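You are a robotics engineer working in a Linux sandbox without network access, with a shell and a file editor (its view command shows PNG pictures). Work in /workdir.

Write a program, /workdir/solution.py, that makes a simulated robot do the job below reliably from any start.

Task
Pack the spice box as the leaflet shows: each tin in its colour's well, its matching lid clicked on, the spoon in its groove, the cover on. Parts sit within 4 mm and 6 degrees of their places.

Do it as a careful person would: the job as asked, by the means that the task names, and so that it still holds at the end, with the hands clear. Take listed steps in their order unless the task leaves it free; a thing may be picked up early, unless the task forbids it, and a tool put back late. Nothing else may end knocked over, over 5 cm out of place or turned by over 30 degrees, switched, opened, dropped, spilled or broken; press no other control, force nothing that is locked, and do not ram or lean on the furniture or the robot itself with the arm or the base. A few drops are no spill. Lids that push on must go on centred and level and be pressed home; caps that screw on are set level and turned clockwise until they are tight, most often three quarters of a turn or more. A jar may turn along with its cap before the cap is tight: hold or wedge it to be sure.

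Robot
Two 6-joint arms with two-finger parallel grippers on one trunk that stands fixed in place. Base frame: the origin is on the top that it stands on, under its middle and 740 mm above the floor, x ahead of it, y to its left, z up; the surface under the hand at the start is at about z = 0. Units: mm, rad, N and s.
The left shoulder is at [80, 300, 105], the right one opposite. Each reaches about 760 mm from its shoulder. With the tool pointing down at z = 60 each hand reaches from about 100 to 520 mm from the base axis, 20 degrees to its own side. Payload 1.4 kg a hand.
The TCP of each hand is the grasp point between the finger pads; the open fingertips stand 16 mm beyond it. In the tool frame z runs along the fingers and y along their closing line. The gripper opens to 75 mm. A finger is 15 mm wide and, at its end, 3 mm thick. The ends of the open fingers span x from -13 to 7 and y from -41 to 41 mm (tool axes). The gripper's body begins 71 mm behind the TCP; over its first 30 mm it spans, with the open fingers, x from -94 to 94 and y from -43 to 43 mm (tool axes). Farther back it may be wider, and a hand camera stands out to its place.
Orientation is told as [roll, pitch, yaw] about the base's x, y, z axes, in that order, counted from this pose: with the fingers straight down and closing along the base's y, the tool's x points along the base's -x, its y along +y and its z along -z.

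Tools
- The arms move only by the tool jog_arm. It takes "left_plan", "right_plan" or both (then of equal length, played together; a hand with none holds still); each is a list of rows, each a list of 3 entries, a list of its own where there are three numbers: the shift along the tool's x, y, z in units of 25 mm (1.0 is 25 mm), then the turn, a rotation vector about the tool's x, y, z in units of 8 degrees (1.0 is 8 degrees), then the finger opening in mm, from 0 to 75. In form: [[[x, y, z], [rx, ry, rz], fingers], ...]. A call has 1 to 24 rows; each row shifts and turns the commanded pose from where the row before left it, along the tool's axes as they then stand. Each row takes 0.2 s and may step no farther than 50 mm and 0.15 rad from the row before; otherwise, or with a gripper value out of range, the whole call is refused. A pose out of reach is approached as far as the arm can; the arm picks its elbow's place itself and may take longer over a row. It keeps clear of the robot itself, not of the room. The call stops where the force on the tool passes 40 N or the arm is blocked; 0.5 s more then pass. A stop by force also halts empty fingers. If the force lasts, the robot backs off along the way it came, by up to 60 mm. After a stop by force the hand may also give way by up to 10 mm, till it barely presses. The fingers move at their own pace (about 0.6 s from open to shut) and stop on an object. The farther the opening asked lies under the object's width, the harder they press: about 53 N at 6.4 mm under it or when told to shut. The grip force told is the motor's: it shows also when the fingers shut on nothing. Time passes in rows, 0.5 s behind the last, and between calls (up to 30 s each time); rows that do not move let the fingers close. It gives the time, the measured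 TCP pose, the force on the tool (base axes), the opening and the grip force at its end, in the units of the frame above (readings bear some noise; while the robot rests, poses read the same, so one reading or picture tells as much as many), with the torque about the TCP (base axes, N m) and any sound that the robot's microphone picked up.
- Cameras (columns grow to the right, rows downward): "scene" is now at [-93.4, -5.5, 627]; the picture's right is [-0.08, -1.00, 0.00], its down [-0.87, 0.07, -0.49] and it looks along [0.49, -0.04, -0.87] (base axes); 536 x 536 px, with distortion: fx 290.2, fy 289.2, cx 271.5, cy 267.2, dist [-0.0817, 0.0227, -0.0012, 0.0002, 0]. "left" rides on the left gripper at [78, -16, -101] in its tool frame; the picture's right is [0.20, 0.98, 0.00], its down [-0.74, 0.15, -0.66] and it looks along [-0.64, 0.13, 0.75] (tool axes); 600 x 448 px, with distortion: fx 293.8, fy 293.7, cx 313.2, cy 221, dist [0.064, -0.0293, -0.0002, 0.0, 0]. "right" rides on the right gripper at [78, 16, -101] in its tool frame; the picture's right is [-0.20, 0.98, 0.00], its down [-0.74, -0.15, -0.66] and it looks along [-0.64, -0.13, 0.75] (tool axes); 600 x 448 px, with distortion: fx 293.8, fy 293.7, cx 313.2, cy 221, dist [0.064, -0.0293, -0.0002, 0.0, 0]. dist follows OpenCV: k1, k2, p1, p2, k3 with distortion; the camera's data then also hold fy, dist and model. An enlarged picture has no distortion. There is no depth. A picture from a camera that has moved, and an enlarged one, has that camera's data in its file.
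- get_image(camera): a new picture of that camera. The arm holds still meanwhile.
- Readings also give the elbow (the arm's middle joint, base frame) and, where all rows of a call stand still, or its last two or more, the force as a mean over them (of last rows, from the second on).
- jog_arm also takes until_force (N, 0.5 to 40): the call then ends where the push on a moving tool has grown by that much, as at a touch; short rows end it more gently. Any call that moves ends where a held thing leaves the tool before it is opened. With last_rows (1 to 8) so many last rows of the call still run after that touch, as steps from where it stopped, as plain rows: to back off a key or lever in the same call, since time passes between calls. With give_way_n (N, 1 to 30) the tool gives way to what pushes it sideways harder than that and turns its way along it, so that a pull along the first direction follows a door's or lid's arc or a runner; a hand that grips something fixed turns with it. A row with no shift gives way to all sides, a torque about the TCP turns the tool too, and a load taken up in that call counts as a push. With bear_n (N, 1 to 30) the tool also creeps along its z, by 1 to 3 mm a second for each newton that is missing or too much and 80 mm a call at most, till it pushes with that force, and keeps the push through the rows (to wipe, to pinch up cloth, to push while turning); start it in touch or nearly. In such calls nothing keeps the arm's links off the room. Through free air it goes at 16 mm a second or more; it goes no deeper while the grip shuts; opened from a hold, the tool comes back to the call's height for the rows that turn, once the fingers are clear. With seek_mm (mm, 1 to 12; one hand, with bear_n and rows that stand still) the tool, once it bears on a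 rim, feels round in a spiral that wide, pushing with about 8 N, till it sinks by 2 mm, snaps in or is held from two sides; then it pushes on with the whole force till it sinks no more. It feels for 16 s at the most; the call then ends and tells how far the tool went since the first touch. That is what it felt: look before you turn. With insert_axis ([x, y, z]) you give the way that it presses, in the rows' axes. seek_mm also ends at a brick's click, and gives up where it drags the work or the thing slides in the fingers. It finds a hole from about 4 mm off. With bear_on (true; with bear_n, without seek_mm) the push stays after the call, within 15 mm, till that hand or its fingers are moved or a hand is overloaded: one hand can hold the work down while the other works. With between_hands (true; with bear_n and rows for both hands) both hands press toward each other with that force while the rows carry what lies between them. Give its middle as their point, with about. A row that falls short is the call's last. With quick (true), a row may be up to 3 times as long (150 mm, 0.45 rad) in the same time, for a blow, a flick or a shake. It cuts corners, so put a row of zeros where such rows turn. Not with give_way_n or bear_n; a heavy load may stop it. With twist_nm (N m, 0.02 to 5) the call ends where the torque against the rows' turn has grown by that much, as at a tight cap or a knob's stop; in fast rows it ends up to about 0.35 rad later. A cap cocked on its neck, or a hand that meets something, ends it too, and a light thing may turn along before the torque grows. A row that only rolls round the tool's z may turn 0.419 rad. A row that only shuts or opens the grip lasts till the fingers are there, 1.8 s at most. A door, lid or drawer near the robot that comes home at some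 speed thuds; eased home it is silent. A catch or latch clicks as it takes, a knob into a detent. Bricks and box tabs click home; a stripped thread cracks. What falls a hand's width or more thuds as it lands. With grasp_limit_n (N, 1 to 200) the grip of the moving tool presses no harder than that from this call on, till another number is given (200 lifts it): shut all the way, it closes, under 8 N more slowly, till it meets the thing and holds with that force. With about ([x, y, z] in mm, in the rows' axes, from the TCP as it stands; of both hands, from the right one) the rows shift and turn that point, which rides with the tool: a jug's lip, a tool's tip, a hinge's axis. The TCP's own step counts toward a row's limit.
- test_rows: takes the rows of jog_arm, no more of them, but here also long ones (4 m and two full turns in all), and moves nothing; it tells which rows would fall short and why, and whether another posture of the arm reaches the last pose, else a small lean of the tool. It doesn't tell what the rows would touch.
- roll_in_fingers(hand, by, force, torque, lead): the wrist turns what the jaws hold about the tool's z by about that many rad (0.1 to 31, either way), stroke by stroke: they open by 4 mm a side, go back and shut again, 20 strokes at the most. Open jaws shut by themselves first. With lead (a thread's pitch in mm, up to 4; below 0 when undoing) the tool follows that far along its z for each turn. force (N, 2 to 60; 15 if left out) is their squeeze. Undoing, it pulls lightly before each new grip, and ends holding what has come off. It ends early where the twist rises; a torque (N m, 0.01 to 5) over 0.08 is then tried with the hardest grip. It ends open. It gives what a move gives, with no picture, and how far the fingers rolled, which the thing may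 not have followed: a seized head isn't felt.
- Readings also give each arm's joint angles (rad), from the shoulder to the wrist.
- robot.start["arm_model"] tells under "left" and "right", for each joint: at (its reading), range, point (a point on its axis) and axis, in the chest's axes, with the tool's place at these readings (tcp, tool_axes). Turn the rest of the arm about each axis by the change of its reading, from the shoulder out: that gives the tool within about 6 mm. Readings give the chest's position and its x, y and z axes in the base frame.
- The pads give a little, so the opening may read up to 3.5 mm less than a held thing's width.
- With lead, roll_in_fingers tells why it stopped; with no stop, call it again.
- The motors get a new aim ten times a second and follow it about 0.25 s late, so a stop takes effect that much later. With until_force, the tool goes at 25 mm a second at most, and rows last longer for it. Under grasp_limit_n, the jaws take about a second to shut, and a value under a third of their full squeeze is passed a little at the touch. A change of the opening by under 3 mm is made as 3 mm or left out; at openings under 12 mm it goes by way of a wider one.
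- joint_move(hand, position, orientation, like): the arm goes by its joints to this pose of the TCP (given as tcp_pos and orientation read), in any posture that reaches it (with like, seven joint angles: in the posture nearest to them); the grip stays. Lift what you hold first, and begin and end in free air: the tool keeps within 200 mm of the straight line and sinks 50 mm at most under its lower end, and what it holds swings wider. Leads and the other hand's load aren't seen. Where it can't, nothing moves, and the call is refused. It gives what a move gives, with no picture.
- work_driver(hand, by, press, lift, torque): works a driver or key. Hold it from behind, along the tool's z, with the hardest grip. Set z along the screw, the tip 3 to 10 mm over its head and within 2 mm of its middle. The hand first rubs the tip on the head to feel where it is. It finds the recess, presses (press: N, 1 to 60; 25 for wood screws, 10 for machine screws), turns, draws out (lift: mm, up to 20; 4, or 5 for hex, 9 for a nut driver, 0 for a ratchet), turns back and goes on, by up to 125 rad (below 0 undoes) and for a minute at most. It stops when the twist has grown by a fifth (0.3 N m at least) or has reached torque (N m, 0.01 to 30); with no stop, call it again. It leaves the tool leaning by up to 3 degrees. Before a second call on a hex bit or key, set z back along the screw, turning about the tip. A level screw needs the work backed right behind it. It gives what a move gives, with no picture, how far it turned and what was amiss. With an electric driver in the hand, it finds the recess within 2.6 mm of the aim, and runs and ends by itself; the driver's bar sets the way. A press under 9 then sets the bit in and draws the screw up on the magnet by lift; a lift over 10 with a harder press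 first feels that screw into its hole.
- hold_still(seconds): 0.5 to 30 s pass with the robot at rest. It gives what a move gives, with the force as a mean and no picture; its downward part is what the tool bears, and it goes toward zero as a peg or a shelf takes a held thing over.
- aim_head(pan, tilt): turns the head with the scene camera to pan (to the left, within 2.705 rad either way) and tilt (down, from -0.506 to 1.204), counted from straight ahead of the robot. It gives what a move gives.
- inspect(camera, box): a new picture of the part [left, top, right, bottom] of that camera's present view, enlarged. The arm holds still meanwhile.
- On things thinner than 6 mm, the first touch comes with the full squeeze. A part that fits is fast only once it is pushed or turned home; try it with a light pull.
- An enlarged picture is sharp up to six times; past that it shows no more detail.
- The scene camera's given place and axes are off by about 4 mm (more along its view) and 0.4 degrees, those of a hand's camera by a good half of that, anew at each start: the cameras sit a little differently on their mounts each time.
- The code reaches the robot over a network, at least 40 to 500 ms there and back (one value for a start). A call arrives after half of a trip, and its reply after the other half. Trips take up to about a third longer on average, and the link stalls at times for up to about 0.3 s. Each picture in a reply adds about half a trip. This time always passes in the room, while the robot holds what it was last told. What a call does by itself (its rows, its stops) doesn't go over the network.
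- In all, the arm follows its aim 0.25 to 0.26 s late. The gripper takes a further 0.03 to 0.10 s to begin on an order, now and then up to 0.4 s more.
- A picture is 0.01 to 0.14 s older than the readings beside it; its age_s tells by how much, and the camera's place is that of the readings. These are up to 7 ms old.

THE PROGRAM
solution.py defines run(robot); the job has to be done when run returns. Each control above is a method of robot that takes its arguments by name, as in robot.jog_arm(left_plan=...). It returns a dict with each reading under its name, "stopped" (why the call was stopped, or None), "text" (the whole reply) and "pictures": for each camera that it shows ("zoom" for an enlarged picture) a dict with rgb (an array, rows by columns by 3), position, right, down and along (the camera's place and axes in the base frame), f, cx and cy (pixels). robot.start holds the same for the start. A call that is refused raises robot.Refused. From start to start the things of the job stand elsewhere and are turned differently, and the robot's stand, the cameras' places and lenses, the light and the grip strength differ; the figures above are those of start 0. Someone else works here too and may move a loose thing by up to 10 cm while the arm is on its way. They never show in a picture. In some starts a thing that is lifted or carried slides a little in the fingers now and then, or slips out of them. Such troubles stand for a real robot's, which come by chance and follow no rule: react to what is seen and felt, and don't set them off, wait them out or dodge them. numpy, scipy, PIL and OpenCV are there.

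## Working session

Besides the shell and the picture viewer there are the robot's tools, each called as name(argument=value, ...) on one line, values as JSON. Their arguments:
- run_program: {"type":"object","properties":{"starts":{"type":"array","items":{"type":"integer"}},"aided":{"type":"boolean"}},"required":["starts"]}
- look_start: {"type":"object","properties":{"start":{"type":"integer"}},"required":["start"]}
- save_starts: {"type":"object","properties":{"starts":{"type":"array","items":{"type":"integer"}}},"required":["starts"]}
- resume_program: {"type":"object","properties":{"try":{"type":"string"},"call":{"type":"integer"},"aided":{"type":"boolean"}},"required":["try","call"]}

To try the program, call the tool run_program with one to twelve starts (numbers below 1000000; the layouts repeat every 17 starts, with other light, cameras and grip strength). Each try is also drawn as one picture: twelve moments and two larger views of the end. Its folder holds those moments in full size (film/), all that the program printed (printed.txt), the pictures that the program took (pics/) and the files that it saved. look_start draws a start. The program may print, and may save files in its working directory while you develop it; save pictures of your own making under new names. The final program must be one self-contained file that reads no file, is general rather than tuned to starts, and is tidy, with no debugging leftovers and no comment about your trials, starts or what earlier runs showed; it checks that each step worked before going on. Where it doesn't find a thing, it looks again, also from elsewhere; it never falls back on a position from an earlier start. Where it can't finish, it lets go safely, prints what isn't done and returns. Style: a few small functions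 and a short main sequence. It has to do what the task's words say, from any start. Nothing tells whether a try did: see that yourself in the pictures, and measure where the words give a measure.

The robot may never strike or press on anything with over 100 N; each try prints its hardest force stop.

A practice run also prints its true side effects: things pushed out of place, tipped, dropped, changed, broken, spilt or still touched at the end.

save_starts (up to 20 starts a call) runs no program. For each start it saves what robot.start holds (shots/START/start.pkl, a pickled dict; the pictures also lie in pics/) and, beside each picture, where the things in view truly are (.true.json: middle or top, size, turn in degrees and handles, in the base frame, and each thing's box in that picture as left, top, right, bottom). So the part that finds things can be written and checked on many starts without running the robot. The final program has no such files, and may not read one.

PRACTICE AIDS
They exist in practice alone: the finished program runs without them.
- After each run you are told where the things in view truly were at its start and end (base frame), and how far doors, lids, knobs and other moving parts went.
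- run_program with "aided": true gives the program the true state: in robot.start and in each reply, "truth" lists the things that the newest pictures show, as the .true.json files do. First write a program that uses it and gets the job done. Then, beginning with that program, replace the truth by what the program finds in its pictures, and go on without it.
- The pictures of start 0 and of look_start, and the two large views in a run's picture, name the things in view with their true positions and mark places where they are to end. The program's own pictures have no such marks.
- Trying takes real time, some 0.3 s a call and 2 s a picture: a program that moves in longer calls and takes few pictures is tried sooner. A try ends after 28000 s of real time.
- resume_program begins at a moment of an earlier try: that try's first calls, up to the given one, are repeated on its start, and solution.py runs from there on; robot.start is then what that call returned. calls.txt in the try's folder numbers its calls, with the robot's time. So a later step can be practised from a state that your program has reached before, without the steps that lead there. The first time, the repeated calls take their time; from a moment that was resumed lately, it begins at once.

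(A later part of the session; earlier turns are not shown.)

```bash
cd /workdir && cat src/p1* src/p2*
```

```text
"""Pack the spice box: tins, lids, spoon and cover, in the leaflet's order.

Lengths are in mm and poses are 4 x 4 matrices in the base frame. The hand cameras find each
thing by fitting a model of it, and the box itself serves to calibrate both arms.
"""
from collections import namedtuple
from itertools import islice

import cv2
import numpy as np
from numpy.linalg import inv, norm
from scipy.ndimage import maximum_filter1d, minimum_filter1d
from scipy.optimize import least_squares
from scipy.spatial.transform import Rotation

UP = np.array([0.0, 0.0, 1.0])


class Trouble(Exception):
    """A step did not work."""


# ---------------------------------------------------------------- geometry

def turn(vector):
    return cv2.Rodrigues(np.asarray(vector, float))[0]


def frame(position=(0, 0, 0), rotation=np.eye(3)):
    pose = np.eye(4)
    pose[:3, :3], pose[:3, 3] = rotation, position
    return pose


def position(pose):
    return pose[:3, 3]


def upright(position, yaw=0.0):
    return frame(position, turn(UP * yaw))


def carry(pose, points):
    return np.asarray(points, float) @ pose[:3, :3].T + pose[:3, 3]


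def gap(a, b):
    """The shift and the rotation vector that lead from pose a to pose b."""
    return np.r_[b[:3, 3] - a[:3, 3], Rotation.from_matrix(b[:3, :3] @ a[:3, :3].T).as_rotvec()]


def nudge(pose, step):
    return frame(pose[:3, 3] + step[:3], turn(step[3:]) @ pose[:3, :3])


def between(a, b, stride, angle):
    """Poses from just after a up to b, at most stride and angle apart."""
    way = gap(a, b)
    count = int(max(norm(way[:3]) / stride, norm(way[3:]) / angle)) + 1
    return [nudge(a, way * k / count) for k in range(1, count + 1)]


def raised(pose, height):
    return frame(UP * height) @ pose


def level(pose):
    return upright(position(pose), heading(pose[:3, 0]))


def heading(vector):
    return np.arctan2(vector[1], vector[0])


def unit(vectors):
    return vectors / (norm(vectors, axis=-1, keepdims=True) + 1e-9)


def arc(radius, z, count, start=0, end=360, centre=(0, 0)):
    """Rows of point and tangent along a level circle, from one angle in degrees to the other."""
    angle = np.radians(start + (end - start) * (np.arange(count) + 0.5) / count)
    outward = np.c_[np.cos(angle), np.sin(angle), 0 * angle]
    return np.c_[radius * outward + [*centre, z], np.sign(end - start) * np.cross(UP, outward)]


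def line(a, b, count):
    """Rows of point and tangent along a straight line."""
    span = np.subtract(b, a)
    return np.c_[a + np.outer((np.arange(count) + 0.5) / count, span), np.tile(unit(span), (count, 1))]


def loop(corners, spacing):
    """Rows of point and tangent round a polygon."""
    sides = zip(corners, np.roll(corners, -1, axis=0))
    return np.vstack([line(a, b, int(norm(b - a) / spacing) + 1) for a, b in sides])


def rectangle(x, y, z, spacing, centre=0):
    return loop(np.array([(centre - x, -y, z), (centre + x, -y, z), (centre + x, y, z), (centre - x, y, z)], float), spacing)


def silhouette(points, eye, spacing):
    """The outline of a convex solid as seen from eye."""
    ahead = unit(points.mean(0) - eye)
    right = unit(np.cross(ahead, [0.001, 0, 1]))
    local = (points - eye) @ np.transpose([right, np.cross(right, ahead), ahead])
    corners = cv2.convexHull(np.float32(local[:, :2] / np.maximum(local[:, 2:], 5)), returnPoints=False)
    return loop(points[corners.ravel()], spacing)


def block(xs, ys, zs):
    return np.array([(x, y, z) for x in xs for y in ys for z in zs], float)


def lathe(*rings, centre=(0, 0)):
    """Points on a round solid, given as (radius, z) pairs."""
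    return np.vstack([arc(radius, z, 32, centre=centre)[:, :3] for radius, z in rings])


def hand_pose(position, yaw, lean, roll=0):
    """A tool pose with the fingers leaning toward yaw; angles in degrees."""
    rotation = Rotation.from_euler("xyz", [roll, -lean, yaw], degrees=True).as_matrix()
    return frame(position, rotation @ np.diag([-1.0, 1.0, -1.0]))

# ---------------------------------------------------------------- the things

# Paints are multiples of the table's colour. For each set: faces that look up, walls, the spice.
SETS = {
    "red": ((1.0, 0.35, 0.38), (0.62, 0.22, 0.21), (0.62, 0.25, 0.25)),
    "black": ((0.34, 0.35, 0.4), (0.22, 0.21, 0.2), (0.22, 0.22, 0.25)),
    "yellow": ((1.2, 1.12, 0.5), (0.86, 0.78, 0.3), (0.82, 0.66, 0.25)),
    "brown": ((0.7, 0.54, 0.48), (0.48, 0.36, 0.3), (0.43, 0.37, 0.31)),
    "white": ((1.45, 1.57, 1.85), (0.75, 0.78, 0.87), (1.05, 1.14, 1.33)),
    "green": ((0.37, 0.72, 0.47), (0.3, 0.53, 0.37), (0.56, 0.7, 0.48)),
    "blue": ((0.37, 0.59, 1.22), (0.26, 0.42, 0.8), (0.66, 0.68, 0.71)),
    "purple": ((0.58, 0.42, 1.05), (0.38, 0.27, 0.6), (0.29, 0.25, 0.3)),
    "orange": ((1.2, 0.68, 0.33), (0.66, 0.41, 0.21), (0.64, 0.38, 0.25)),
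}
PAINT = {"table": (1, 1, 1), "wood": (0.81, 0.63, 0.56), "finger": (0.3, 0.33, 0.38),
         "brass": (1.0, 0.83, 0.45), "handle": (0.98, 0.83, 0.63), "frame": (0.62, 0.47, 0.39)}
PAINT.update({colour + part: paint for colour in SETS for part, paint in zip(("", " wall", " spice"), SETS[colour])})

# The leaflet fills the box row by row, from the back.
ROWS = (("red", "black", "yellow"), ("brown", "white", "green"), ("blue", "purple", "orange"))
WELLS = {colour: (77 - 60 * i, 60 * j - 60) for i, row in enumerate(ROWS) for j, colour in enumerate(row)}


def sides(radius, low, high, count):
    """The outline of an upright cylinder's wall, seen from -x."""
    x, y = -0.14 * radius, 0.99 * radius
    return np.r_[line((x, -y, low), (x, -y, high), count), line((x, y, high), (x, y, low), count)]


def moved(model, pose):
    return {paint: np.c_[carry(pose, edges[:, :3]), edges[:, 3:] @ pose[:3, :3].T] for paint, edges in model.items()}


class Thing:
    """Anything on the table. Its model(eye) maps each paint to edges that have this paint on their left."""

    shape = ()  # upright blocks: half length, half width, corner radius, height
    turns = [0]  # the turns at which it looks different, in degrees
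    spins = [0]  # the turns at which it may be set down
    yaws = range(0, 360, 10)  # the sides from which it can be taken
    twists = [(0, 0)]  # how far askew, in yaw and roll, the fingers may close on it
    leans = (20, 15, 25, 10, 30, 5)  # the hand's leans that let its camera guide it into its seat
    doubt = 0.35  # a lower score is no sighting
    zoom = 2  # how far a close picture of it may be enlarged

    def __init__(self, name, mark=None, base=None, seat=None):
        self.name, self.mark = name, mark
        self.base, self.seat = base, seat  # what it goes onto, and its place on that
        self.pose, self.packed = None, False

    @property
    def handle(self):
        """The level pose of the point at which the fingers take it."""
        return upright(carry(self.pose, UP * self.pinch), heading(self.pose[:3, 0]))

    def solids(self, pose):
        ring = arc(1, 0, 16)[:, :3]
        return [carry(pose, np.vstack([ring * radius + np.sign(ring) * [x - radius, y - radius, 0] + UP * z for z in (0, height)]))
                for x, y, radius, height in self.shape]

    def opaque(self, pose):
        return self.solids(pose)

    def distance(self, points):
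        local, nearest = carry(inv(self.pose), points), np.inf
        for x, y, radius, height in self.shape:
            beyond = abs(local[..., :2]) - [x - radius, y - radius]
            aside = norm(np.maximum(beyond, 0), axis=-1) + np.minimum(beyond.max(-1), 0) - radius
            nearest = np.minimum(nearest, np.maximum(aside, local[..., 2] - height))
        return nearest

    def grasps(self, lean):
        """Pairs of a hand pose in its frame, and of its pose in the hand once the fingers have shut."""
        pinched, tips = frame(UP * self.pinch), frame(-UP * FINGER[0][0])
        for yaw in self.yaws:
            hand = hand_pose((0, 0, 0), yaw, lean) @ tips
            for twist in self.twists:
                askew = Rotation.from_euler("zx", twist, degrees=True).as_matrix()
                yield pinched @ frame(rotation=askew) @ hand, inv(pinched @ hand)


class Post(Thing):
    """A part of the robot that stands on the table."""

    def __init__(self, position, radius, height):
        super().__init__("robot")
        self.pose, self.shape = upright(position * [1, 1, 0]), [(radius, radius, radius, height)]


class Tin(Thing):
    shape, spins, marks = [(22, 22, 22, 40)], range(0, 360, 10), arc(22, 11, 5, 130, 230)[:, :3]
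    pinch, opening, width, depth, doubt = 30, 64, 42.5, 20, 0.22

    def __init__(self, colour, box):
        super().__init__(colour + " tin", colour + " wall", box, upright((*WELLS[colour], 8)))
        self.colour = colour

    def model(self, eye):
        model = {self.colour + " spice": arc(21, 40, 48), self.name: arc(21, 35.1, 12, -60, 60)}
        if self.packed:
            model |= {self.mark: np.r_[arc(22.1, 30.8, 24, 255, 105), sides(22.1, 22, 30, 4)], "steel": sides(22, 32, 40, 4)}
        else:
            label = np.r_[arc(22.1, 7, 20, 105, 255), arc(22.1, 30.8, 20, 255, 105), sides(22.1, 9, 29, 8)]
            model |= {self.mark: label, "steel": arc(22, 1.4, 16, 115, 245)}
        return moved(model, upright((0, 0, 0), heading(-eye)))


class Lid(Thing):
    shape, spins, marks = [(25, 25, 25, 10), (9, 9, 9, 24)], range(0, 360, 10), arc(15, 10, 5)[:, :3]
    pinch, opening, width, depth = 17, 40, 14, 7

    def __init__(self, tin):
        super().__init__(tin.colour + " lid", tin.colour, tin, upright((0, 0, 33)))
        self.colour = tin.colour

    def model(self, eye):
        model = {self.colour + " wall": np.r_[arc(25, -0.5, 32, 100, 260), sides(25, 1, 8, 3)], self.mark: arc(24.5, 9.3, 32, -90, 90),
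                 self.name: np.r_[arc(25, 8.6, 20, 110, 250), arc(7.1, 24, 12)]}
        return moved(model, upright((0, 0, 0), heading(-eye)))


class Spoon(Thing):
    shape, turns, yaws, leans = [(51, 9, 9, 19)], range(0, 360, 6), [0], (35, 40, 45)
    twists = [(yaw, roll) for yaw in range(-30, 31, 10) for roll in range(-30, 31, 10)]
    marks = [(0, 0, 17)]
    pinch, opening, width, depth = 11, 34, 9, 8

    def __init__(self, box):
        super().__init__("spoon", "handle", box, upright((-92, 0, 20), -np.pi / 2))

    def model(self, eye):
        handle = np.r_[block((-15, 51), (-3.8, 3.8), (2, 17)), block((-13, 49), (-5.8, 5.8), (2, 17)), block((-13, 49), (-3.8, 3.8), (0, 19))]
        bowl = lathe((10.5, 12), (8.7, 4.8), (7, 2), centre=(-40.5, 0))
        return {"handle": silhouette(handle, eye, 3), "brass": silhouette(bowl, eye, 3)}


class Cover(Thing):
    shape, turns, leans = [(121, 104, 2, 55), (13, 13, 13, 80)], range(0, 180, 3), (20, 25, 15)
    spins, marks = [0, 180], [(0, 0, 80)]
    pinch, opening, width, depth, doubt, zoom = 64, 50, 21.5, 13, 0.28, 1

    def __init__(self, box):
        super().__init__("cover", "brass", box, upright((0, 0, 15)))

    def opaque(self, pose):
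        """The knob and the four walls; the top is glass."""
        walls = [block((x * 115, x * 121), (-104, 104), (0, 55)) for x in (-1, 1)] + [block((-121, 121), (y * 98, y * 104), (0, 55)) for y in (-1, 1)]
        return [carry(pose, solid) for solid in (*walls, lathe((13, 52), (13, 80)))]

    def model(self, eye):
        return {"frame": silhouette(block((-121, 121), (-104, 104), (0, 55)), eye, 10), "wood": rectangle(115, -98, 55, 10),
                "brass": silhouette(lathe((12.5, 74), (12.5, 77.3), (10.9, 80)), eye, 3)}


class Box(Thing):
    shape = [(121, 104, 2, 28)]

    def __init__(self):
        super().__init__("box")
        self.contents = []

    def model(self, eye):
        """The rims of the block, the groove and the wells, as far as the contents leave them in sight."""
        model = {colour: arc(27.8, 28, 36, centre=well) for colour, well in WELLS.items() if colour != "brown"}
        model["rims"] = np.vstack([rectangle(113.6, 96.7, 28, 6), rectangle(13, 57.5, 28, 5, -92)]
                                  + [arc(22.8, 28, 18, centre=well) for well in WELLS.values()])
        for part in self.contents:
            for paint, edges in model.items():
                rays = edges[:, None, :3] + unit(eye - edges[:, None, :3]) * np.arange(2, 70, 5)[:, None]
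                model[paint] = edges[part.distance(carry(self.pose, rays)).min(1) > 0]
        return {paint: edges for paint, edges in model.items() if len(edges)}

    def patches(self):
        """Points at which each well's colour shows from afar. Brown does not show on the wood."""
        lidded = [part.colour for part in self.contents if isinstance(part, Lid)]
        return {colour: arc(*((20, 51) if colour in lidded else (26, 28)), 9, centre=well)
                for colour, well in WELLS.items() if colour != "brown"}


FINGER = ((13, -9, 1.6), (-13, -28, 6.3), (-48, -49, 20.5), (-75, -94, 25))  # z, far edge's x, thickness


def finger_model(opening):
    edges = []
    for side in (-1, 1):
        outer = [(7.8, side * (opening / 2 + thickness), z) for z, _, thickness in FINGER[2::-1]]
        inner = [(far, side * opening / 2, z) for z, far, _ in FINGER[:3]]
        edges += [line(*pair[::side], 10) for corners in (outer, inner) for pair in zip(corners, corners[1:])]
    return {"finger": np.vstack(edges)}


def finger_solids(opening):
    """Corner points of convex pieces that cover the fingers and the gripper's body."""
    solids = [[(x, y, z) for x in (-94, 12) for y in (-65, 65) for z in (-62, -85)]]
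    for side in (-1, 1):
        slices = [[(x, side * (opening / 2 + y), z) for x in (8, far) for y in (0, thickness)] for z, far, thickness in FINGER]
        solids += [a + b for a, b in zip(slices, slices[1:])]
    return np.array(solids, float)
```

```bash
cd /workdir && cat src/p3* src/p4*
```

```text
# ---------------------------------------------------------------- seeing

TONES = np.float32([[0.33, 1.5, -0.75], [0.33, -1.5, -0.75], [0.33, 0, 1.5]])  # to brightness and two hues


def sample(image, uv):
    flat = np.float32(uv).reshape(-1, 2)
    values = cv2.remap(image, np.resize(flat, (len(flat) // 500 + 1, 500, 2)), None, cv2.INTER_LINEAR)
    return values.reshape(-1, *image.shape[2:])[:len(flat)].reshape(*uv.shape[:-1], *image.shape[2:])


def exposure(colour):
    """The brightness of the table, judged from all pixels with its hue or that of the wood."""
    levels = []
    for paint in (PAINT["table"], PAINT["wood"]):
        ratio = colour[::4, ::4].reshape(-1, 3) / paint
        levels += list(ratio.mean(1)[ratio.std(1) < 0.05 * ratio.mean(1)])
    return np.median(levels) if levels else 1.0


class View:
    """A picture with its camera's pose; clear tells which pixels nothing is known to hide."""

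    def __init__(self, picture, pose, balance):
        self.pose, self.focal, self.centre = pose, picture["f"], np.array([picture["cx"], picture["cy"]])
        colour = cv2.GaussianBlur(np.float32(picture["rgb"] / balance), (0, 0), 0.7)
        self.colour = colour / np.float32(exposure(colour[:len(colour) // 2]))
        self.tone = np.log(self.colour + 0.15) @ TONES
        self.clear = np.ones(colour.shape[:2], np.float32)
        self.maps = {}

    def project(self, points):
        local = (points - self.pose[:3, 3]) @ self.pose[:3, :3]
        return local[..., :2] / np.maximum(local[..., 2:], 5) * self.focal + self.centre

    def hide(self, solids, margin=3):
        for points in solids:
            depth = (points - self.pose[:3, 3]) @ self.pose[:3, 2] - 5
            ahead, behind = np.flatnonzero(depth > 0), np.flatnonzero(depth <= 0)
            cuts = [(points[a] * depth[b] - points[b] * depth[a]) / (depth[b] - depth[a]) for a in ahead for b in behind]
            if len(ahead):
                hull = cv2.convexHull(np.int32(self.project(np.array([*points[ahead], *cuts]))))
                cv2.fillConvexPoly(self.clear, hull, 0)
                cv2.polylines(self.clear, [hull], True, 0, 2 * margin)

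    def unlikeness(self, name):
        """How far each pixel is from a paint in any likely shade; 1 is barely alike."""
        if name not in self.maps:
            paint = np.float32(PAINT[name])
            shade = np.clip(self.colour @ paint / (paint @ paint), 0.55, 1.5)
            self.maps[name] = norm(self.colour - shade[..., None] * paint, axis=2) / (0.06 + 0.4 * paint.std())
        return self.maps[name]

    def likeness(self, name, uv):
        return np.exp(-sample(self.unlikeness(name), uv) ** 2)

    def outline(self, edges, poses):
        """The edges' pixels at these poses, and the unit steps from there into their paint."""
        rotations, origins = np.swapaxes(poses[..., :3, :3], -1, -2), poses[..., None, :3, 3]
        points = edges[:, :3] @ rotations + origins
        uv = self.project(points)
        along = unit(self.project(points + edges[:, 3:] @ rotations) - uv)
        return uv, along[..., ::-1] * [1, -1]


def contrast(view, model, poses, width):
    """For each pose, how well the paints show inside the model's edges and not outside."""
    total, count = 0, 0
    for paint in PAINT.keys() & model:
        edges = model[paint]
        uv, inward = view.outline(edges, poses)
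        step = inward * (width * view.focal / norm(poses[:, :3, 3] - view.pose[:3, 3], axis=1))[:, None, None]
        seen = sample(view.clear, uv + step) * sample(view.clear, uv - step)
        total += ((view.likeness(paint, uv + step) - view.likeness(paint, uv - step)) * seen).sum(1)
        count += (seen.sum(1) + len(edges)) / 2
    return total / count


def trace(view, paint, uv, inward, steps):
    """How much each step inward from each pixel looks like an edge of this paint, and whether it is unhidden."""
    across, along = inward[:, None], inward[:, None, ::-1] * [2, -2]
    probes = uv[:, None] + steps[:, None] * across
    change = sum(sample(view.tone, probes + k * along + across) - sample(view.tone, probes + k * along - across) for k in (-1, 0, 1))
    power = (change ** 2).sum(2)
    merit = (power >= maximum_filter1d(power, 7)) * power / (power + 0.06)
    if paint in PAINT:
        merit *= 0.6 + 0.4 * (view.likeness(paint, probes + 3 * across) - view.likeness(paint, probes - 3 * across))
    else:
        merit *= 0.6
    seen = minimum_filter1d(sample(view.clear, probes), 7) > 0.99
    return np.stack([merit * seen, seen])


Fit = namedtuple("Fit", "pose share count")


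def fit(view, model, pose, spread):
    """Move a model onto its edges. spread holds the likely errors of pose, in mm and degrees about
    its own axes. Tells the share of the unhidden edge points that agree, and their count."""
    scale, state, random = np.r_[spread[:3], np.radians(spread[3:])], np.zeros(6), np.random.default_rng(0)
    edges, paints = np.vstack(list(model.values())), np.repeat(list(model), [len(part) for part in model.values()])

    def placed(state):
        return pose @ frame(state[:3] * scale[:3], turn(state[3:] * scale[3:]))

    for pixels in (12, 4, 1.5):
        uv, inward = view.outline(edges, placed(state))
        slopes = np.transpose([((view.outline(edges, placed(state + step))[0] - uv) * inward).sum(1) for step in np.eye(6) / 100]) * 100
        steps = np.arange(-3 * pixels - 3, 3 * pixels + 3.1, 0.5)
        merit, seen = np.concatenate([trace(view, paint, uv[paints == paint], inward[paints == paint], steps) for paint in model], axis=1)
        shown = seen[:, len(steps) // 2] > 0
        if shown.sum() < 6:
            return Fit(pose, 0, 0)
        merit, slopes, shifts = merit[shown], slopes[shown], np.zeros((1, 6))
        for width in (pixels, pixels / 2, pixels / 4):
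            blur = max(width / 4, 0.8)
            nearness = np.max([np.roll(merit, k, 1) * np.exp(-(k / blur) ** 2 / 8) for k in range(-int(5 * blur), int(5 * blur) + 1)], axis=0)
            spreading = np.linalg.cholesky(inv(slopes.T @ slopes / len(slopes) / width ** 2 * 2 + np.eye(6) / 2))
            shifts = np.r_[shifts, shifts[random.integers(len(shifts), size=1500)] + random.normal(size=(1500, 6)) @ spreading.T]
            columns = np.clip(np.rint((shifts @ slopes.T - steps[0]) * 2).astype(int), 0, len(steps) - 1)
            scores = nearness[np.arange(len(slopes)), columns].sum(1) - 0.5 * ((state + shifts) ** 2).sum(1)
            shifts = shifts[np.argsort(-scores)[:30]]
        state = state + shifts[0]
    shift = shifts[0]
    state = state - shift
    for _ in range(6):
        pull = merit * np.exp(-(steps - (slopes @ shift)[:, None]) ** 2 / 2)
        weighted = slopes.T / (pull.sum(1) + 0.2) * 2
        shift = np.linalg.solve(weighted * pull.sum(1) @ slopes + np.eye(6), weighted @ (pull @ steps) - state)
    count = int((pull.max(1) > 0.15).sum())
    return Fit(placed(state + shift), count / len(pull), count)


def refit(view, thing, pose, spread):
    """Fit a thing near a pose; if it matches badly there, try a little to each side too."""
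    def attempt(start):
        return fit(view, thing.model(carry(inv(start), position(view.pose))), start, spread)

    found = attempt(pose)
    if 0 < found.share < 0.6:
        found = max([found] + [attempt(pose @ frame(shift)) for shift in arc(1.8 * spread[0], 0, 6)[:, :3]], key=lambda one: one.count)
    return found


def showing(view, thing, pose):
    """How well the picture shows the thing at this pose, from 0 to 1."""
    return contrast(view, thing.model(carry(inv(pose), view.pose[:3, 3])), pose[None], 2.5)[0]


def find_box(view, box, guess, spread=(50, 50, 12, 3, 3, 12)):
    """Search at random round the guess for poses that bring each well near its colour, then fit."""
    random = np.random.default_rng(0)
    scale, steps = np.r_[spread[:3], np.radians(spread[3:])], np.zeros((1, 6))
    rings = [(cv2.distanceTransform(np.uint8((view.unlikeness(paint) > 1) | (view.clear == 0)), cv2.DIST_L2, 3), patch)
             for paint, patch in box.patches().items()]
    for pixels in (20, 10, 5, 3, 2):
        steps = steps[random.integers(len(steps), size=2000)] + random.normal(size=(2000, 6)) * scale
        poses = np.tile(np.eye(4), (len(steps), 1, 1))
        poses[:, :3, :3], poses[:, :3, 3] = Rotation.from_rotvec(steps[:, 3:]).as_matrix(), steps[:, :3]
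        poses = guess @ poses
        nearness = sum(sample(np.exp(-away / pixels), view.outline(ring, poses)[0]).sum(1) for away, ring in rings)
        order = np.argsort(-nearness)
        steps, scale = steps[order[:20]], np.minimum(scale, np.array([0.5, 0.5, 0.4, 0.002, 0.002, 0.004]) * pixels)
    return refit(view, box, poses[order[0]], (6, 6, 6, 2, 2, 2))


def find(view, thing, spots):
    """The score and the pose of the thing's best fit among these spots on the table."""
    facing = np.tile(np.eye(4), (len(spots), 1, 1))
    facing[:, :3, 3], facing[:, :3, 0] = spots, unit((spots - view.pose[:3, 3]) * [1, 1, 0])
    facing[:, :3, 1] = np.cross(UP, facing[:, :3, 0])
    marks = view.project(thing.marks @ np.swapaxes(facing[:, :3, :3], 1, 2) + spots[:, None])
    facing = facing[(view.likeness(thing.mark, marks) * sample(view.clear, marks)).mean(1) > 0.2]
    if len(facing) == 0:
        return 0, None
    trials = []
    for angle in np.radians(thing.turns):
        poses = facing @ upright((0, 0, 0), angle)
        model = thing.model(carry(inv(poses[len(poses) // 2]), view.pose[:3, 3]))
        scores = contrast(view, {paint: edges[::2] for paint, edges in model.items()}, poses, 4)
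        trials.append((scores.max(), poses[scores.argmax()]))
    score, pose = max(trials, key=lambda trial: trial[0])
    if score < thing.doubt / 2:
        return 0, None
    found = refit(view, thing, pose, (5, 5, 3, 1, 1, 3))
    return showing(view, thing, found.pose) * found.share, found.pose
# ---------------------------------------------------------------- the arms

JOINTS = [0, 1, 3, 4, 5, 6]
FRICTION = np.array([4.5, 12, 12, 9, 7, 9]) / 1000  # how far each joint trails its command, rad


def camera_pose(picture):
    axes = np.transpose([picture["right"], picture["down"], picture["along"]])
    return frame(picture["position"], Rotation.from_matrix(axes).as_matrix())


class Arm:
    """One arm. Its readings are off by a fixed angle in each joint; its methods work in true poses."""

    def __init__(self, robot, side):
        self.robot, self.side = robot, side
        model, chest = robot.start["arm_model"][side], np.array(robot.start["chest position"])
        self.rest, self.limits = np.array(model["at"])[JOINTS], np.array(model["range"])[JOINTS]
        self.points, self.axes = np.array(model["point"])[JOINTS] + chest, unit(np.array(model["axis"])[JOINTS])
        self.tool = frame(model["tcp"] + chest, Rotation.from_matrix(np.transpose(model["tool_axes"])).as_matrix())
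        self.offsets, self.balance, self.grip, self.heard = np.zeros(6), None, 75, ""
        self.load, self.hold = None, None  # what the fingers hold, and its pose in the tool frame
        self.command, self.adrift, self.trail = self.tool, False, 0.75 * np.array([-FRICTION, FRICTION])
        self.note(robot.start)
        self.told_mount = self.mount = inv(self.forward(self.joints)[0]) @ camera_pose(robot.start["pictures"][side])

    def forward(self, joints):
        """The tool's pose at these joint angles, and its Jacobian."""
        pose, points, axes = np.eye(4), [], []
        for point, axis, angle in zip(self.points, self.axes, joints - self.rest):
            points.append(carry(pose, point))
            axes.append(pose[:3, :3] @ axis)
            rotation = turn(axis * angle)
            pose = pose @ frame(point - rotation @ point, rotation)
        pose = pose @ self.tool
        return pose, np.c_[np.cross(axes, pose[:3, 3] - points), axes].T

    def solve(self, pose, joints):
        """The joint angles for a pose, starting from joints, and whether they reach it."""
        weight = np.array([1, 1, 1, 200, 200, 200])
        for _ in range(30):
            now, jacobian = self.forward(joints)
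            miss, jacobian = gap(now, pose) * weight, jacobian * weight[:, None]
            if abs(miss).max() < 0.02:
                break
            step = np.linalg.solve(jacobian.T @ jacobian + 25 * np.eye(6), jacobian.T @ miss)
            joints = np.clip(joints + step * min(1, 0.4 / abs(step).max()), *self.limits.T)
        return joints, abs(miss).max() < 0.5

    def note(self, reply):
        self.reply, self.width = reply, reply[self.side + "_grip_width"]
        self.heard += str(reply.get("heard", ""))
        roll, pitch, yaw = np.degrees(reply[self.side + "_orientation"])
        told = hand_pose(reply[self.side + "_tcp_pos"], yaw, -pitch, roll)
        self.joints = self.solve(told, np.array(reply[self.side + "_joint angles"])[JOINTS])[0]

    @property
    def pose(self):
        return self.forward(self.joints + self.offsets)[0]

    def posture(self, pose):
        """The joint angles for a pose, and whether they reach it with the elbow bent and no joint at its stop."""
        joints, reached = self.solve(pose, np.r_[-heading(pose[:3, 3] - self.points[0]), self.rest[1:]])
        return joints, reached and joints[2] > 0.45 and abs(joints - self.offsets - self.limits.T).min() > 0.03

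    def swing(self, start, end):
        """Poses from start to end with all joints turning evenly."""
        count = int(norm(gap(start, end) * [1, 1, 1, 300, 300, 300]) / 38) + 2
        return [self.forward(joints)[0] for joints in np.linspace(self.posture(start)[0], self.posture(end)[0], count)]

    def outline(self, opening):
        """Points on the fingers, the gripper's body and the camera, in the tool frame."""
        fingers = [loop(solid[[0, 1, 5, 4, 6, 7, 3, 2]], 8)[:, :3] for solid in finger_solids(opening)[1:]]
        camera = self.mount[:3, 3] + block(*[(-16, 16)] * 3)
        return np.vstack([*fingers, finger_solids(opening)[1:].reshape(-1, 3), lathe((45, -71), (45, -110)), camera])

    def rows(self, commands):
        rows, last = [], self.command
        for command in commands:
            for pose in between(last, command, 45, 0.14):
                step, last = gap(np.eye(4), inv(last) @ pose), pose
                rows.append([list(step[:3] / 25), list(np.degrees(step[3:]) / 8), self.grip])
        return rows

    def allows(self, poses):
        """Whether the robot would go through these poses without meeting itself."""
        commands = [self.command] + [self.forward(self.posture(pose)[0] - self.offsets)[0] for pose in poses[-24:]]
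        steps = [gap(np.eye(4), inv(a) @ b) for a, b in zip(commands, commands[1:])]
        rows = [[list(step[:3] / 25), list(np.degrees(step[3:]) / 8), self.grip] for step in steps]
        return "would fall short" not in self.robot.test_rows(**{self.side + "_plan": rows})["text"]

    def send(self, rows, **options):
        """Play rows; tells whether they all ran as given."""
        for first in range(0, len(rows), 24):
            self.note(self.robot.jog_arm(**{self.side + "_plan": rows[first:first + 24]}, **options))
            cut = self.reply["stopped"] or "out of reach" in self.reply["text"]
            if cut or options:
                self.adrift, self.command = True, self.forward(self.joints)[0]
                return not cut
        return True

    def move(self, *poses, stride=40, touch=False):
        """Go in straight lines through the poses, leading each joint by what it is known to trail."""
        goal = turned = self.joints
        start, way, commands = self.pose, np.zeros(6), []
        for end in poses:
            for pose in between(start, end, stride, 0.13):
                goal = self.solve(pose, goal + self.offsets)[0] - self.offsets
                way = np.clip(way + (goal - turned) / 0.002, -1, 1)
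                lead = ((1 - way) * self.trail[0] + (1 + way) * self.trail[1]) / 2
                turned = goal
                commands.append(self.forward(goal + lead)[0])
            start = end
        rows, self.command = self.rows(commands), commands[-1]
        done = self.send(rows)
        if done and not touch and not self.adrift:
            self.trail += 0.5 * (np.array([way == -1, way == 1]) * np.clip(goal - self.joints, -0.01, 0.01))
        self.dbg = way, goal - self.joints, lead
        return done

    def stay(self, rows, grip=None, **options):
        self.grip = self.grip if grip is None else grip
        return self.send([[[0, 0, 0], [0, 0, 0], self.grip]] * rows, **options)

    def press(self, force, **options):
        """Bear straight down."""
        self.stay(8, bear_n=force, insert_axis=list(-self.pose[2, :3]), **options)

    def anchor(self):
        """After a touch the commanded pose is unknown: set it anew, in free air."""
        if self.adrift:
            angles = Rotation.from_matrix(self.command[:3, :3] @ np.diag([-1, 1, -1])).as_euler("xyz")
            self.note(self.robot.joint_move(hand=self.side, position=list(self.command[:3, 3]), orientation=list(angles)))
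            self.adrift = False

    def look(self, at=None, zoom=1):
        """Take a picture, enlarged round a point if one is given. The first, of the bare table,
        also tells the colour cast and the camera's seat."""
        lens = self.robot.start["pictures"][self.side]
        size = np.array(lens["rgb"].shape[1::-1])
        corner = (0, 0)
        if zoom > 1:
            ray = carry(inv(self.pose @ self.mount), at)
            corner = np.clip(ray[:2] / ray[2] * lens["f"] + [lens["cx"], lens["cy"]] - size / zoom / 2, 0, size - size / zoom)
        box = [int(edge) for edge in (*corner, *(corner + size / zoom))]
        picture = self.robot.inspect(camera=self.side, box=box)["pictures"]["zoom"]
        self.joints = self.solve(camera_pose(picture) @ inv(self.told_mount), self.joints)[0]
        if self.balance is None:
            self.balance = np.median(picture["rgb"][:150].reshape(-1, 3), axis=0)
            fingers = fit(View(picture, self.mount, self.balance), finger_model(self.width), np.eye(4), (3, 2, 3, 0.2, 0.2, 0.2))
            self.mount = inv(fingers.pose) @ self.mount
        view = View(picture, self.pose @ self.mount, self.balance)
        view.hide(carry(self.pose, finger_solids(self.width)))
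        return view


def calibrate(arms, sightings):
    """Set each arm's joint offsets so that all sightings (arm, joints, view, box pose) agree on the box."""
    marks = np.array([(*well, 28) for well in WELLS.values()])
    pixels = [view.project(carry(box, marks)) for _, _, view, box in sightings]
    guess = upright(sightings[0][3][:3, 3] * [1, 1, 0], heading(sightings[0][3][:3, 0]))
    spread = np.r_[np.tile([0.04] * 6 + [0.5] * 3 + [0.003] * 3, 2), 50, 50, 1.5, 0.002, 0.002, 0.2]

    def misses(state):
        errors, rows = (state * spread).reshape(5, 6), [state]
        for (arm, joints, view, _), seen in zip(sightings, pixels):
            k = 2 * arms.index(arm)
            view.pose = arm.forward(joints + errors[k])[0] @ nudge(arm.mount, errors[k + 1])
            rows.append((view.project(carry(nudge(guess, errors[4]), marks)) - seen).ravel() / 0.7)
        return np.concatenate(rows)

    errors = (least_squares(misses, np.zeros(30), loss="soft_l1").x * spread).reshape(5, 6)
    for k, arm in enumerate(arms):
        arm.offsets, arm.mount = errors[2 * k], nudge(arm.mount, errors[2 * k + 1])
    return nudge(guess, errors[4])
```

```bash
cd /workdir && cat src/p5*; cat dev/build.sh dev/tail.py dev/ed.py
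```

```text
# ---------------------------------------------------------------- the job

# Where each hand goes to look over the table: position, yaw and lean. It waits at the last.
LOOKOUTS = {
    "left": [((170, 130, 180), -58, 5), ((100, 140, 140), -25, 0), ((330, 200, 170), -20, 10), ((340, 110, 170), 0, 15),
             ((400, 150, 150), -60, 20), ((500, 270, 140), 10, 20), ((470, 380, 140), 20, 20), ((230, 320, 160), 55, 10),
             ((300, 330, 200), 5, 10)],
    "right": [((150, -170, 180), 55, 5), ((150, -140, 160), 10, 10), ((330, -20, 160), 15, 15), ((340, 40, 160), 50, 20),
              ((420, 20, 150), 60, 30), ((300, -200, 180), 30, 10), ((500, -320, 140), -55, 30), ((300, -410, 160), -60, 10),
              ((210, -310, 140), -55, 10), ((300, -310, 200), 0, 10)],
}
HOVER = 45


class Bench:
    """The arms and all that is known to stand on the table."""

    def __init__(self, robot):
        self.arms = self.left, self.right = Arm(robot, "left"), Arm(robot, "right")
        self.busy, self.table = None, None
        self.posts = [Post(np.zeros(3), 60, 600)] + [Post(arm.points[0], 45, 250) for arm in self.arms]
        self.box, self.parts = Box(), []
        for row in ROWS:
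            tins = [Tin(colour, self.box) for colour in row]
            self.parts += tins + [Lid(tin) for tin in tins]
        self.cover = Cover(self.box)
        self.parts += [Spoon(self.box), self.cover]

    def others(self, *these):
        return [thing for thing in [self.box, *self.parts] if thing.pose is not None and thing not in these]

    # ---- moving

    def route(self, arm, goal):
        """Poses that lead to goal, just high enough to pass over everything."""
        points = arm.outline(max(arm.width, arm.grip))
        if arm.load:
            points = np.r_[points, loop(arm.load.solids(arm.hold)[0][:16], 12)[:, :3]]
        for height in range(60, 230, 10):
            way = arm.swing(*[raised(pose, max(0, height - pose[2, 3])) for pose in (arm.pose, goal)])
            swept = np.array([carry(pose, points) for pose in way])
            if all(thing.distance(swept).min() > 14 for thing in self.others(arm.load)):
                break
        return way + [goal]

    def travel(self, arm, goal):
        self.clear_for(arm)
        arm.anchor()
        arrived = arm.move(*self.route(arm, goal))
        if arm.load:
            self.check_hold(arm)
        if not arrived:
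            raise Trouble(f"the {arm.side} arm was stopped on its way")

    def clear_for(self, arm):
        """Send the other arm to where it waits."""
        if self.busy not in (None, arm):
            self.travel(self.busy, hand_pose(*LOOKOUTS[self.busy.side][-1]))
        self.busy = arm

    def usable(self, arm, thing, place, hands, opening, costs=0):
        """Numbers of those hand poses round the thing at place that are free and in reach, the roomiest and easiest first."""
        outline = arm.outline(opening)
        points = np.array([carry(hand, outline) for hand in hands])
        around = [other for other in self.others(thing) + self.posts if other.distance(position(place)) > 0]
        room = np.min([other.distance(points).min(1) for other in around], axis=0)
        sights = np.array([line(position(hand @ arm.mount), position(place) + UP * thing.pinch / 2, 15)[:, :3] for hand in hands])
        blind = np.min([other.distance(sights).min(1) for other in around], axis=0) < 0
        easiest = [hand_pose(position(hand), np.degrees(heading(position(hand) - arm.points[0])), 20) for hand in hands]
        strain = np.array([abs(gap(easy, hand)[5]) for easy, hand in zip(easiest, hands)])
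        for k in np.argsort(8 * strain + 6 * blind + costs - np.minimum(room, 14)):
            if room[k] > 1 and strain[k] < 1.8 and arm.posture(raised(hands[k], HOVER))[1] and arm.posture(hands[k])[1]:
                yield k

    def landings(self, arm, thing, hold, goal):
        """Poses in which the arm can set the thing down at goal."""
        goals = [goal @ upright((0, 0, 0), spin) for spin in np.radians(thing.spins)]
        return (goals[k] for k in self.usable(arm, thing, goal, [goal @ inv(hold) for goal in goals], thing.width + 12))

    def passable(self, arm, hand):
        """Whether the arm gets to this pose without meeting the robot, and with some room to spare."""
        self.clear_for(arm)
        around = [frame(shift) @ hand for shift in arc(10, -5, 4)[:, :3]]
        return arm.allows(self.route(arm, raised(hand, HOVER)) + around + [raised(hand, HOVER + 15)])

    def plan(self, arm, thing, leans, goals):
        """A hand pose for taking the thing, its pose in that hand, and the first goal it can be brought to."""
        for lean in leans:
            hands, holds = zip(*[(thing.pose @ hand, hold) for hand, hold in thing.grasps(lean)])
            askew = np.array([norm(gap(thing.pose, hand @ hold)[3:]) for hand, hold in zip(hands, holds)])
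            for k in islice(self.usable(arm, thing, thing.pose, hands, thing.opening, 30 * askew), 10):
                goal = next((goal for goal in goals if next(self.landings(arm, thing, holds[k], goal), None) is not None), None)
                if goal is not None and self.passable(arm, hands[k]):
                    return arm, hands[k], holds[k], goal
        return None

    def free_places(self, thing):
        """Bare places on the table that both arms reach, the roomiest first."""
        yaw = heading(self.box.pose[:3, 0])
        places = [upright(spot, yaw) for spot in block(range(200, 340, 20), range(-160, 100, 20), self.table[:1, 2])]
        points = np.array([loop(thing.solids(place)[0][:16], 12)[:, :3] for place in places])
        room = np.min([other.distance(points).min(1) for other in self.others(thing) + self.posts], axis=0)
        far = np.array([max(norm(position(place) - arm.points[0]) for arm in self.arms) for place in places])
        return [places[k] for k in np.argsort(0.2 * far - np.minimum(room, 45))[:5] if room[k] > 10]

    # ---- finding

    def spot(self, views, things, middle=0, radius=np.inf):
        """Find things in pictures. Where two claim one place, the better match has it."""
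        spots = self.table[norm(self.table - middle, axis=1) < radius]
        for thing in things:
            thing.pose = None
        for other in self.others():
            spots = spots[other.distance(spots) > 8]
        finds = []
        for view in views:
            view.hide([big.solids(big.pose)[0] for big in (self.box, self.cover) if big.pose is not None], 0)
            near = spots[norm(spots - position(view.pose), axis=1) < 420]
            finds += [(*find(view, thing, near), thing) for thing in things]
            view.maps.clear()
        for score, pose, thing in sorted(finds, key=lambda find: -find[0]):
            if thing.pose is None and score > thing.doubt and all(other.distance(position(pose)) > 8 for other in self.others()):
                thing.pose = pose

    def survey(self):
        """Look over the whole table, calibrate both arms on the box, and find the parts."""
        shots, sightings = [], []
        for arm in self.arms:
            arm.move(raised(arm.pose, 40))
            for lookout in LOOKOUTS[arm.side]:
                self.travel(arm, hand_pose(*lookout))
                view = arm.look()
                shots.append((arm, arm.joints, view))
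                found = find_box(view, self.box, upright((400, 110, 0)))
                if found.share > 0.8 and found.count > 250:
                    sightings.append((arm, arm.joints, view, found.pose))
        self.box.pose = calibrate(self.arms, sightings)
        self.table = block(range(30, 740, 4), range(-520, 520, 4), [self.box.pose[2, 3]])
        for arm, joints, view in shots:
            view.pose = arm.forward(joints + arm.offsets)[0] @ arm.mount
        for things in ([self.cover], self.parts[:-1]):
            self.spot([view for _, _, view in shots], things)

    def search(self, thing):
        views = []
        for arm in self.arms:
            arm.grip = 75
            for lookout in LOOKOUTS[arm.side]:
                self.travel(arm, hand_pose(*lookout))
                views.append(arm.look())
        self.spot(views, [thing])
        if thing.pose is None:
            raise Trouble(f"the {thing.name} is not to be seen")

    def place(self, thing, pose):
        """Note where a thing is, and with it all that is packed onto it."""
        thing.pose = pose
        for part in self.box.contents:
            if part.base is thing:
                self.place(part, pose @ part.seat)

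    # ---- handling

    def check_hold(self, arm):
        if abs(arm.width - arm.load.width) > 5:
            lost, arm.load.pose, arm.load = arm.load, None, None
            raise Trouble(f"the {lost.name} is not in the fingers")

    def look_at_load(self, arm):
        """Measure how the load sits in the fingers; returns the picture with the load blanked out."""
        self.check_hold(arm)
        pose = arm.pose @ arm.hold
        view = arm.look(position(pose), arm.load.zoom)
        found = refit(view, arm.load, pose, (4, 4, 4, 4, 4, 3))
        arm.hold = inv(arm.pose) @ found.pose
        view.hide(arm.load.opaque(found.pose))
        return view

    def look_at(self, arm, thing):
        """Measure from close by where a thing stands."""
        view = arm.look(position(thing.pose), thing.zoom)
        found = refit(view, thing, thing.pose, (5, 5, 4, 1.5, 1.5, 2))
        if found.share < 0.4 or showing(view, thing, found.pose) < thing.doubt / 2:
            self.spot([arm.look()], [thing], position(thing.pose), 140)
            raise Trouble(f"the {thing.name} is not where it was")
        thing.pose = found.pose

    def pick(self, arm, thing, hand, hold):
        arm.grip, grasp = thing.opening, inv(thing.handle) @ hand
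        self.travel(arm, raised(hand, HOVER))
        for height in (25, 0, 0):
            self.look_at(arm, thing)
            goal = raised(thing.handle @ grasp, height)
            if height == 0 and norm(gap(arm.pose, goal)[:3]) < 2.5:
                break
            if not arm.move(goal, stride=15):
                raise Trouble(f"the fingers met something at the {thing.name}")
        arm.stay(1, grip=0)
        arm.load, arm.hold = thing, hold
        self.check_hold(arm)
        arm.move(raised(arm.pose, 25), stride=15)
        self.look_at_load(arm)

    def approach(self, arm, goal):
        """Bring the load over goal, turned as suits the hand best; returns that pose."""
        for landing in self.landings(arm, arm.load, arm.hold, goal):
            if self.passable(arm, landing @ inv(arm.hold)):
                self.travel(arm, raised(landing, HOVER) @ inv(arm.hold))
                return landing
        raise Trouble(f"the {arm.load.name} can't be brought to its place")

    def let_go(self, arm):
        arm.load.pose = arm.pose @ arm.hold
        arm.move(arm.pose, touch=True)
        arm.stay(2, grip=arm.width + 12)
        arm.load = None
        arm.move(raised(arm.pose, HOVER), stride=15)

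    def set_down(self, arm, place):
        thing, place = arm.load, self.approach(arm, place)
        self.look_at_load(arm)
        arm.move(raised(place, 12) @ inv(arm.hold), stride=15)
        arm.move(raised(place, -8) @ inv(arm.hold), stride=4, touch=True)
        self.check_hold(arm)
        self.let_go(arm)
        thing.pose = place

    def seat(self, arm):
        """Line the load up over its seat by sight, lower it, and check that it is home."""
        thing, base = arm.load, arm.load.base
        seat = inv(base.pose) @ self.approach(arm, base.pose @ thing.seat)
        for height in (thing.depth + 15, thing.depth + 6, thing.depth + 5, thing.depth + 5):
            found = refit(self.look_at_load(arm), base, level(base.pose), (3, 3, 2, 0.3, 0.3, 0.5))
            if found.share < 0.45:
                raise Trouble(f"the {base.name} is not where it was")
            self.place(base, found.pose)
            goal = raised(base.pose @ seat, height)
            miss = gap(arm.pose @ arm.hold, goal)
            if norm(miss[:2]) < 1.5 and abs(miss[2]) < 4:
                break
            arm.move(goal @ inv(arm.hold), stride=15)
        self.press_home(arm, base.pose @ seat)
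        self.let_go(arm)
        self.confirm(arm, thing)

    def press_home(self, arm, seat):
        """Lower the load into its seat, feeling for it if need be. A lid is pressed until it clicks."""
        def sunk():
            return gap(seat, arm.pose @ arm.hold)[2] < 4

        arm.heard, clicks = "", isinstance(arm.load, Lid)
        arm.move(raised(seat, -6) @ inv(arm.hold), stride=4, touch=True)
        if not sunk():
            arm.press(8, seek_mm=5)
        for force in (22, 26, 30, 30, 30):
            if clicks and sunk() and "snap" not in arm.heard:
                arm.press(force)
        arm.anchor()
        self.check_hold(arm)
        if not ("snap" in arm.heard if clicks else sunk()):
            raise Trouble(f"the {arm.load.name} does not go home")

    def confirm(self, arm, thing):
        thing.packed = True
        self.box.contents.append(thing)
        refit(arm.look(position(thing.pose), thing.zoom), thing, thing.pose, (2, 2, 3, 3, 3, 3))

    def recover(self):
        """Put down whatever a hand still holds, and lift the hands."""
        for arm in self.arms:
            if arm.load:
                arm.move(raised(arm.pose, 25), stride=15)
                self.set_down(arm, self.free_places(arm.load)[0])

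    def advance(self, thing):
        """Bring a part to its seat or, if the left arm can't, to a place from where it can."""
        if thing.pose is None:
            self.search(thing)
        direct = self.plan(self.left, thing, thing.leans, [thing.base.pose @ thing.seat])
        nearest = min(self.arms, key=lambda arm: norm(position(thing.pose) - arm.points[0]))
        plan = direct or self.plan(nearest, thing, (*thing.leans, 35, 0, 40, -10, 45, -20, 50), self.free_places(thing))
        if plan is None:
            thing.pose = None
            raise Trouble(f"no hand can take the {thing.name}")
        arm, hand, hold, goal = plan
        self.pick(arm, thing, hand, hold)
        if direct:
            self.seat(arm)
        else:
            self.set_down(arm, goal)

    def pack(self, thing):
        for _ in range(6):
            try:
                self.recover()
                self.advance(thing)
            except Trouble as trouble:
                print(trouble)
            if thing.packed:
                return True
        return False


def run(robot):
    bench = Bench(robot)
    bench.survey()
    for part in bench.parts:
        if not bench.pack(part):
            break
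    bench.recover()
    bench.clear_for(None)
    missing = [part.name for part in bench.parts if not part.packed]
    print("Not packed: " + ", ".join(missing) if missing else "The spice box is packed.")
#!/bin/bash
# build.sh [experiment.py]  -> solution.py with the development wrappers;  build.sh final -> the plain program
cd /workdir
if [ "$1" = final ]; then python -c "import sys;sys.path.insert(0,'dev');import replay;open('solution.py','w').write(replay.source())"
else python -c "import sys;sys.path.insert(0,'dev');import replay;open('solution.py','w').write(replay.source())"; cat $1 dev/tail.py >> solution.py </dev/null; fi
python -m py_compile solution.py && wc -l solution.py


# ======== development wrappers (not part of the final program)
import pickle as _pk, sys as _sys, traceback as _tb, time as _time
np.set_printoptions(suppress=True, linewidth=200, precision=1)
LOG = []
_OUT = open("out.txt", "w")
_T = [0.0, 0]
def say(*a):
    print(f"{_T[0]:6.1f} #{_T[1]}", *[f"{x:.2f}" if isinstance(x, float) else x for x in a], file=_OUT, flush=True)
class _Proxy:
    def __init__(s, r): s._r = r; s.start = r.start; s.Refused = r.Refused; s.truth = None
    def __getattr__(s, name):
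        def call(**k):
            r = getattr(s._r, name)(**k); _T[1] += 1
            _T[0] = r.get("t", _T[0])
            if r.get("truth"): s.truth = r["truth"]
            odd = {a: b for a, b in r.items() if not a.startswith(("left_", "right_", "chest", "head", "left joints", "right joints")) and a not in ("text", "t", "pictures", "truth") and b is not None}
            if name == "test_rows":
                if "would fall short" in r["text"]: say("   > test_rows", r["text"][:150])
            elif "bear_n" in k: say("   > bear", k["bear_n"], k.get("seek_mm", ""), "F", r["left_wrist_force"], "M", r["left_moment"], "at", r["left_tcp_pos"], {a: b for a, b in odd.items()})
            elif odd and name != "inspect": say("   >", name, {a: b for a, b in k.items() if "plan" not in a and a != "insert_axis"}, odd)
            return r
        return call
_vinit = View.__init__
def _vi(s, picture, pose, balance, *a, **k):
    _vinit(s, picture, pose, balance, *a, **k); s.id = len(LOG)
    LOG.append(dict(pic={a: b for a, b in picture.items() if a != "rgb"}, call=_T[1], pose=pose, balance=balance, t=_T[0], fits=[]))
View.__init__ = _vi
_look = Arm.look
def _lk(s, *a, **k):
    v = _look(s, *a, **k); LOG[v.id].update(clear=cv2.imencode(".png", np.uint8(v.clear))[1], side=s.side, joints=s.joints, hand=s.pose, width=s.width, who=_sys._getframe(1).f_code.co_name); return v
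Arm.look = _lk
_refit = refit
def refit(view, thing, pose, spread, *a, **k):
    F = _refit(view, thing, pose, spread, *a, **k); who = _sys._getframe(1).f_code.co_name
    LOG[view.id]["pose"] = view.pose
    if who != "find" or showing(view, thing, F.pose) > .3:
        LOG[view.id]["fits"].append(dict(name=thing.name, who=who, model={p: np.float32(e) for p, e in thing.model(carry(inv(pose), view.pose[:3, 3])).items()}, prior=pose, spread=spread, pose=F.pose, share=F.share, count=F.count, clear=cv2.imencode(".png", np.uint8(view.clear))[1]))
    if who not in ("find", "find_box"):
        g = gap(pose, F.pose); say("      fit", who, thing.name, f"v{view.id} {F.share:.2f}/{F.count} sc{showing(view, thing, F.pose):.2f}", "d", g[:3], np.degrees(g[3:]), "at", F.pose[:3, 3])
    return F
_move = Arm.move
MOVES = []
def _mv(s, *p, **k):
    r = _move(s, *p, **k); g = gap(p[-1], s.pose); MOVES.append((s.side, _T[0], *s.dbg, g, s.width, k, s.joints, np.r_[s.reply[s.side + '_wrist_force'], s.reply[s.side + '_moment']], _T[1]))
    say("      move", s.side[0], _sys._getframe(1).f_code.co_name, p[-1][:3, 3], "err", g[:3], np.degrees(g[3:]), "F", s.reply[s.side + "_wrist_force"], "w", s.width); return r
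Arm.move = _mv
def _ypl(P):
    e = Rotation.from_matrix(P[:3, :3] @ np.diag([-1, 1, -1])).as_euler("xyz", degrees=True); return f"yaw {e[2]:.0f} lean {-e[1]:.0f} roll {e[0]:.0f}"
def _wrap(name, before=None, after=None):
    f = getattr(Bench, name)
    def g(s, *a, **k):
        if before: before(s, *a, **k)
        try: r = f(s, *a, **k)
        except Trouble as e:
            if name in ("advance", "recover"): say("TROUBLE", e)
            raise
        if after: after(s, *a, **k)
        return r
    setattr(Bench, name, g)
_wrap("advance", lambda s, t: say("== advance", t.name, None if t.pose is None else t.pose[:3, 3]))
_wrap("recover")
_wrap("search", lambda s, t: say("  SEARCH", t.name))
_wrap("pick", lambda s, arm, t, hand, hold: say("  pick", arm.side, t.name, hand[:3, 3], _ypl(hand)))
_wrap("seat", lambda s, arm: say("  seat", arm.load.name))
_wrap("set_down", lambda s, arm, p: say("  set_down", arm.load.name, p[:3, 3]))
_wrap("let_go", lambda s, arm: say("  let_go", _ypl(arm.pose), "in box", (inv(arm.load.base.pose @ arm.load.seat) @ arm.pose @ arm.hold)[:3, 3], "F", arm.reply[arm.side + "_wrist_force"]))
_wrap("spot", None, lambda s, v, ts, *a: say("   spot", *[f"{t.name}{None if t.pose is None else t.pose[:3, 3].round().astype(int)}" for t in ts]))
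_wrap("survey", None, lambda s: LOG[0].update(box=s.box.pose, offsets=[a.offsets for a in s.arms], mounts=[a.mount for a in s.arms], found={t.name: t.pose for t in s.parts}) or say("box", s.box.pose[:3, 3], np.degrees(heading(s.box.pose[:3, 0])), *[np.degrees(a.offsets) for a in s.arms]))
_run = run
def run(robot):
    try: _run(_Proxy(robot))
    except Exception: say(_tb.format_exc()); print("CRASH", _tb.format_exc()[-300:])
    _pk.dump(MOVES, open("moves.pkl", "wb")); _pk.dump(LOG, open("log.pkl", "wb"))
p1='src/p1_base.py'; p2='src/p2_models.py'; p3='src/p3_vision.py'; p4='src/p4_arm.py'; p5='src/p5_task.py'
def sub(f,a,b):
    s=open(f).read(); assert s.count(a)==1,(f,a,s.count(a)); open(f,'w').write(s.replace(a,b))
def cut(f,a,b,new):
    s=open(f).read(); i=s.index(a); j=s.index(b,i) if b else len(s); open(f,'w').write(s[:i]+new+s[j:])
```

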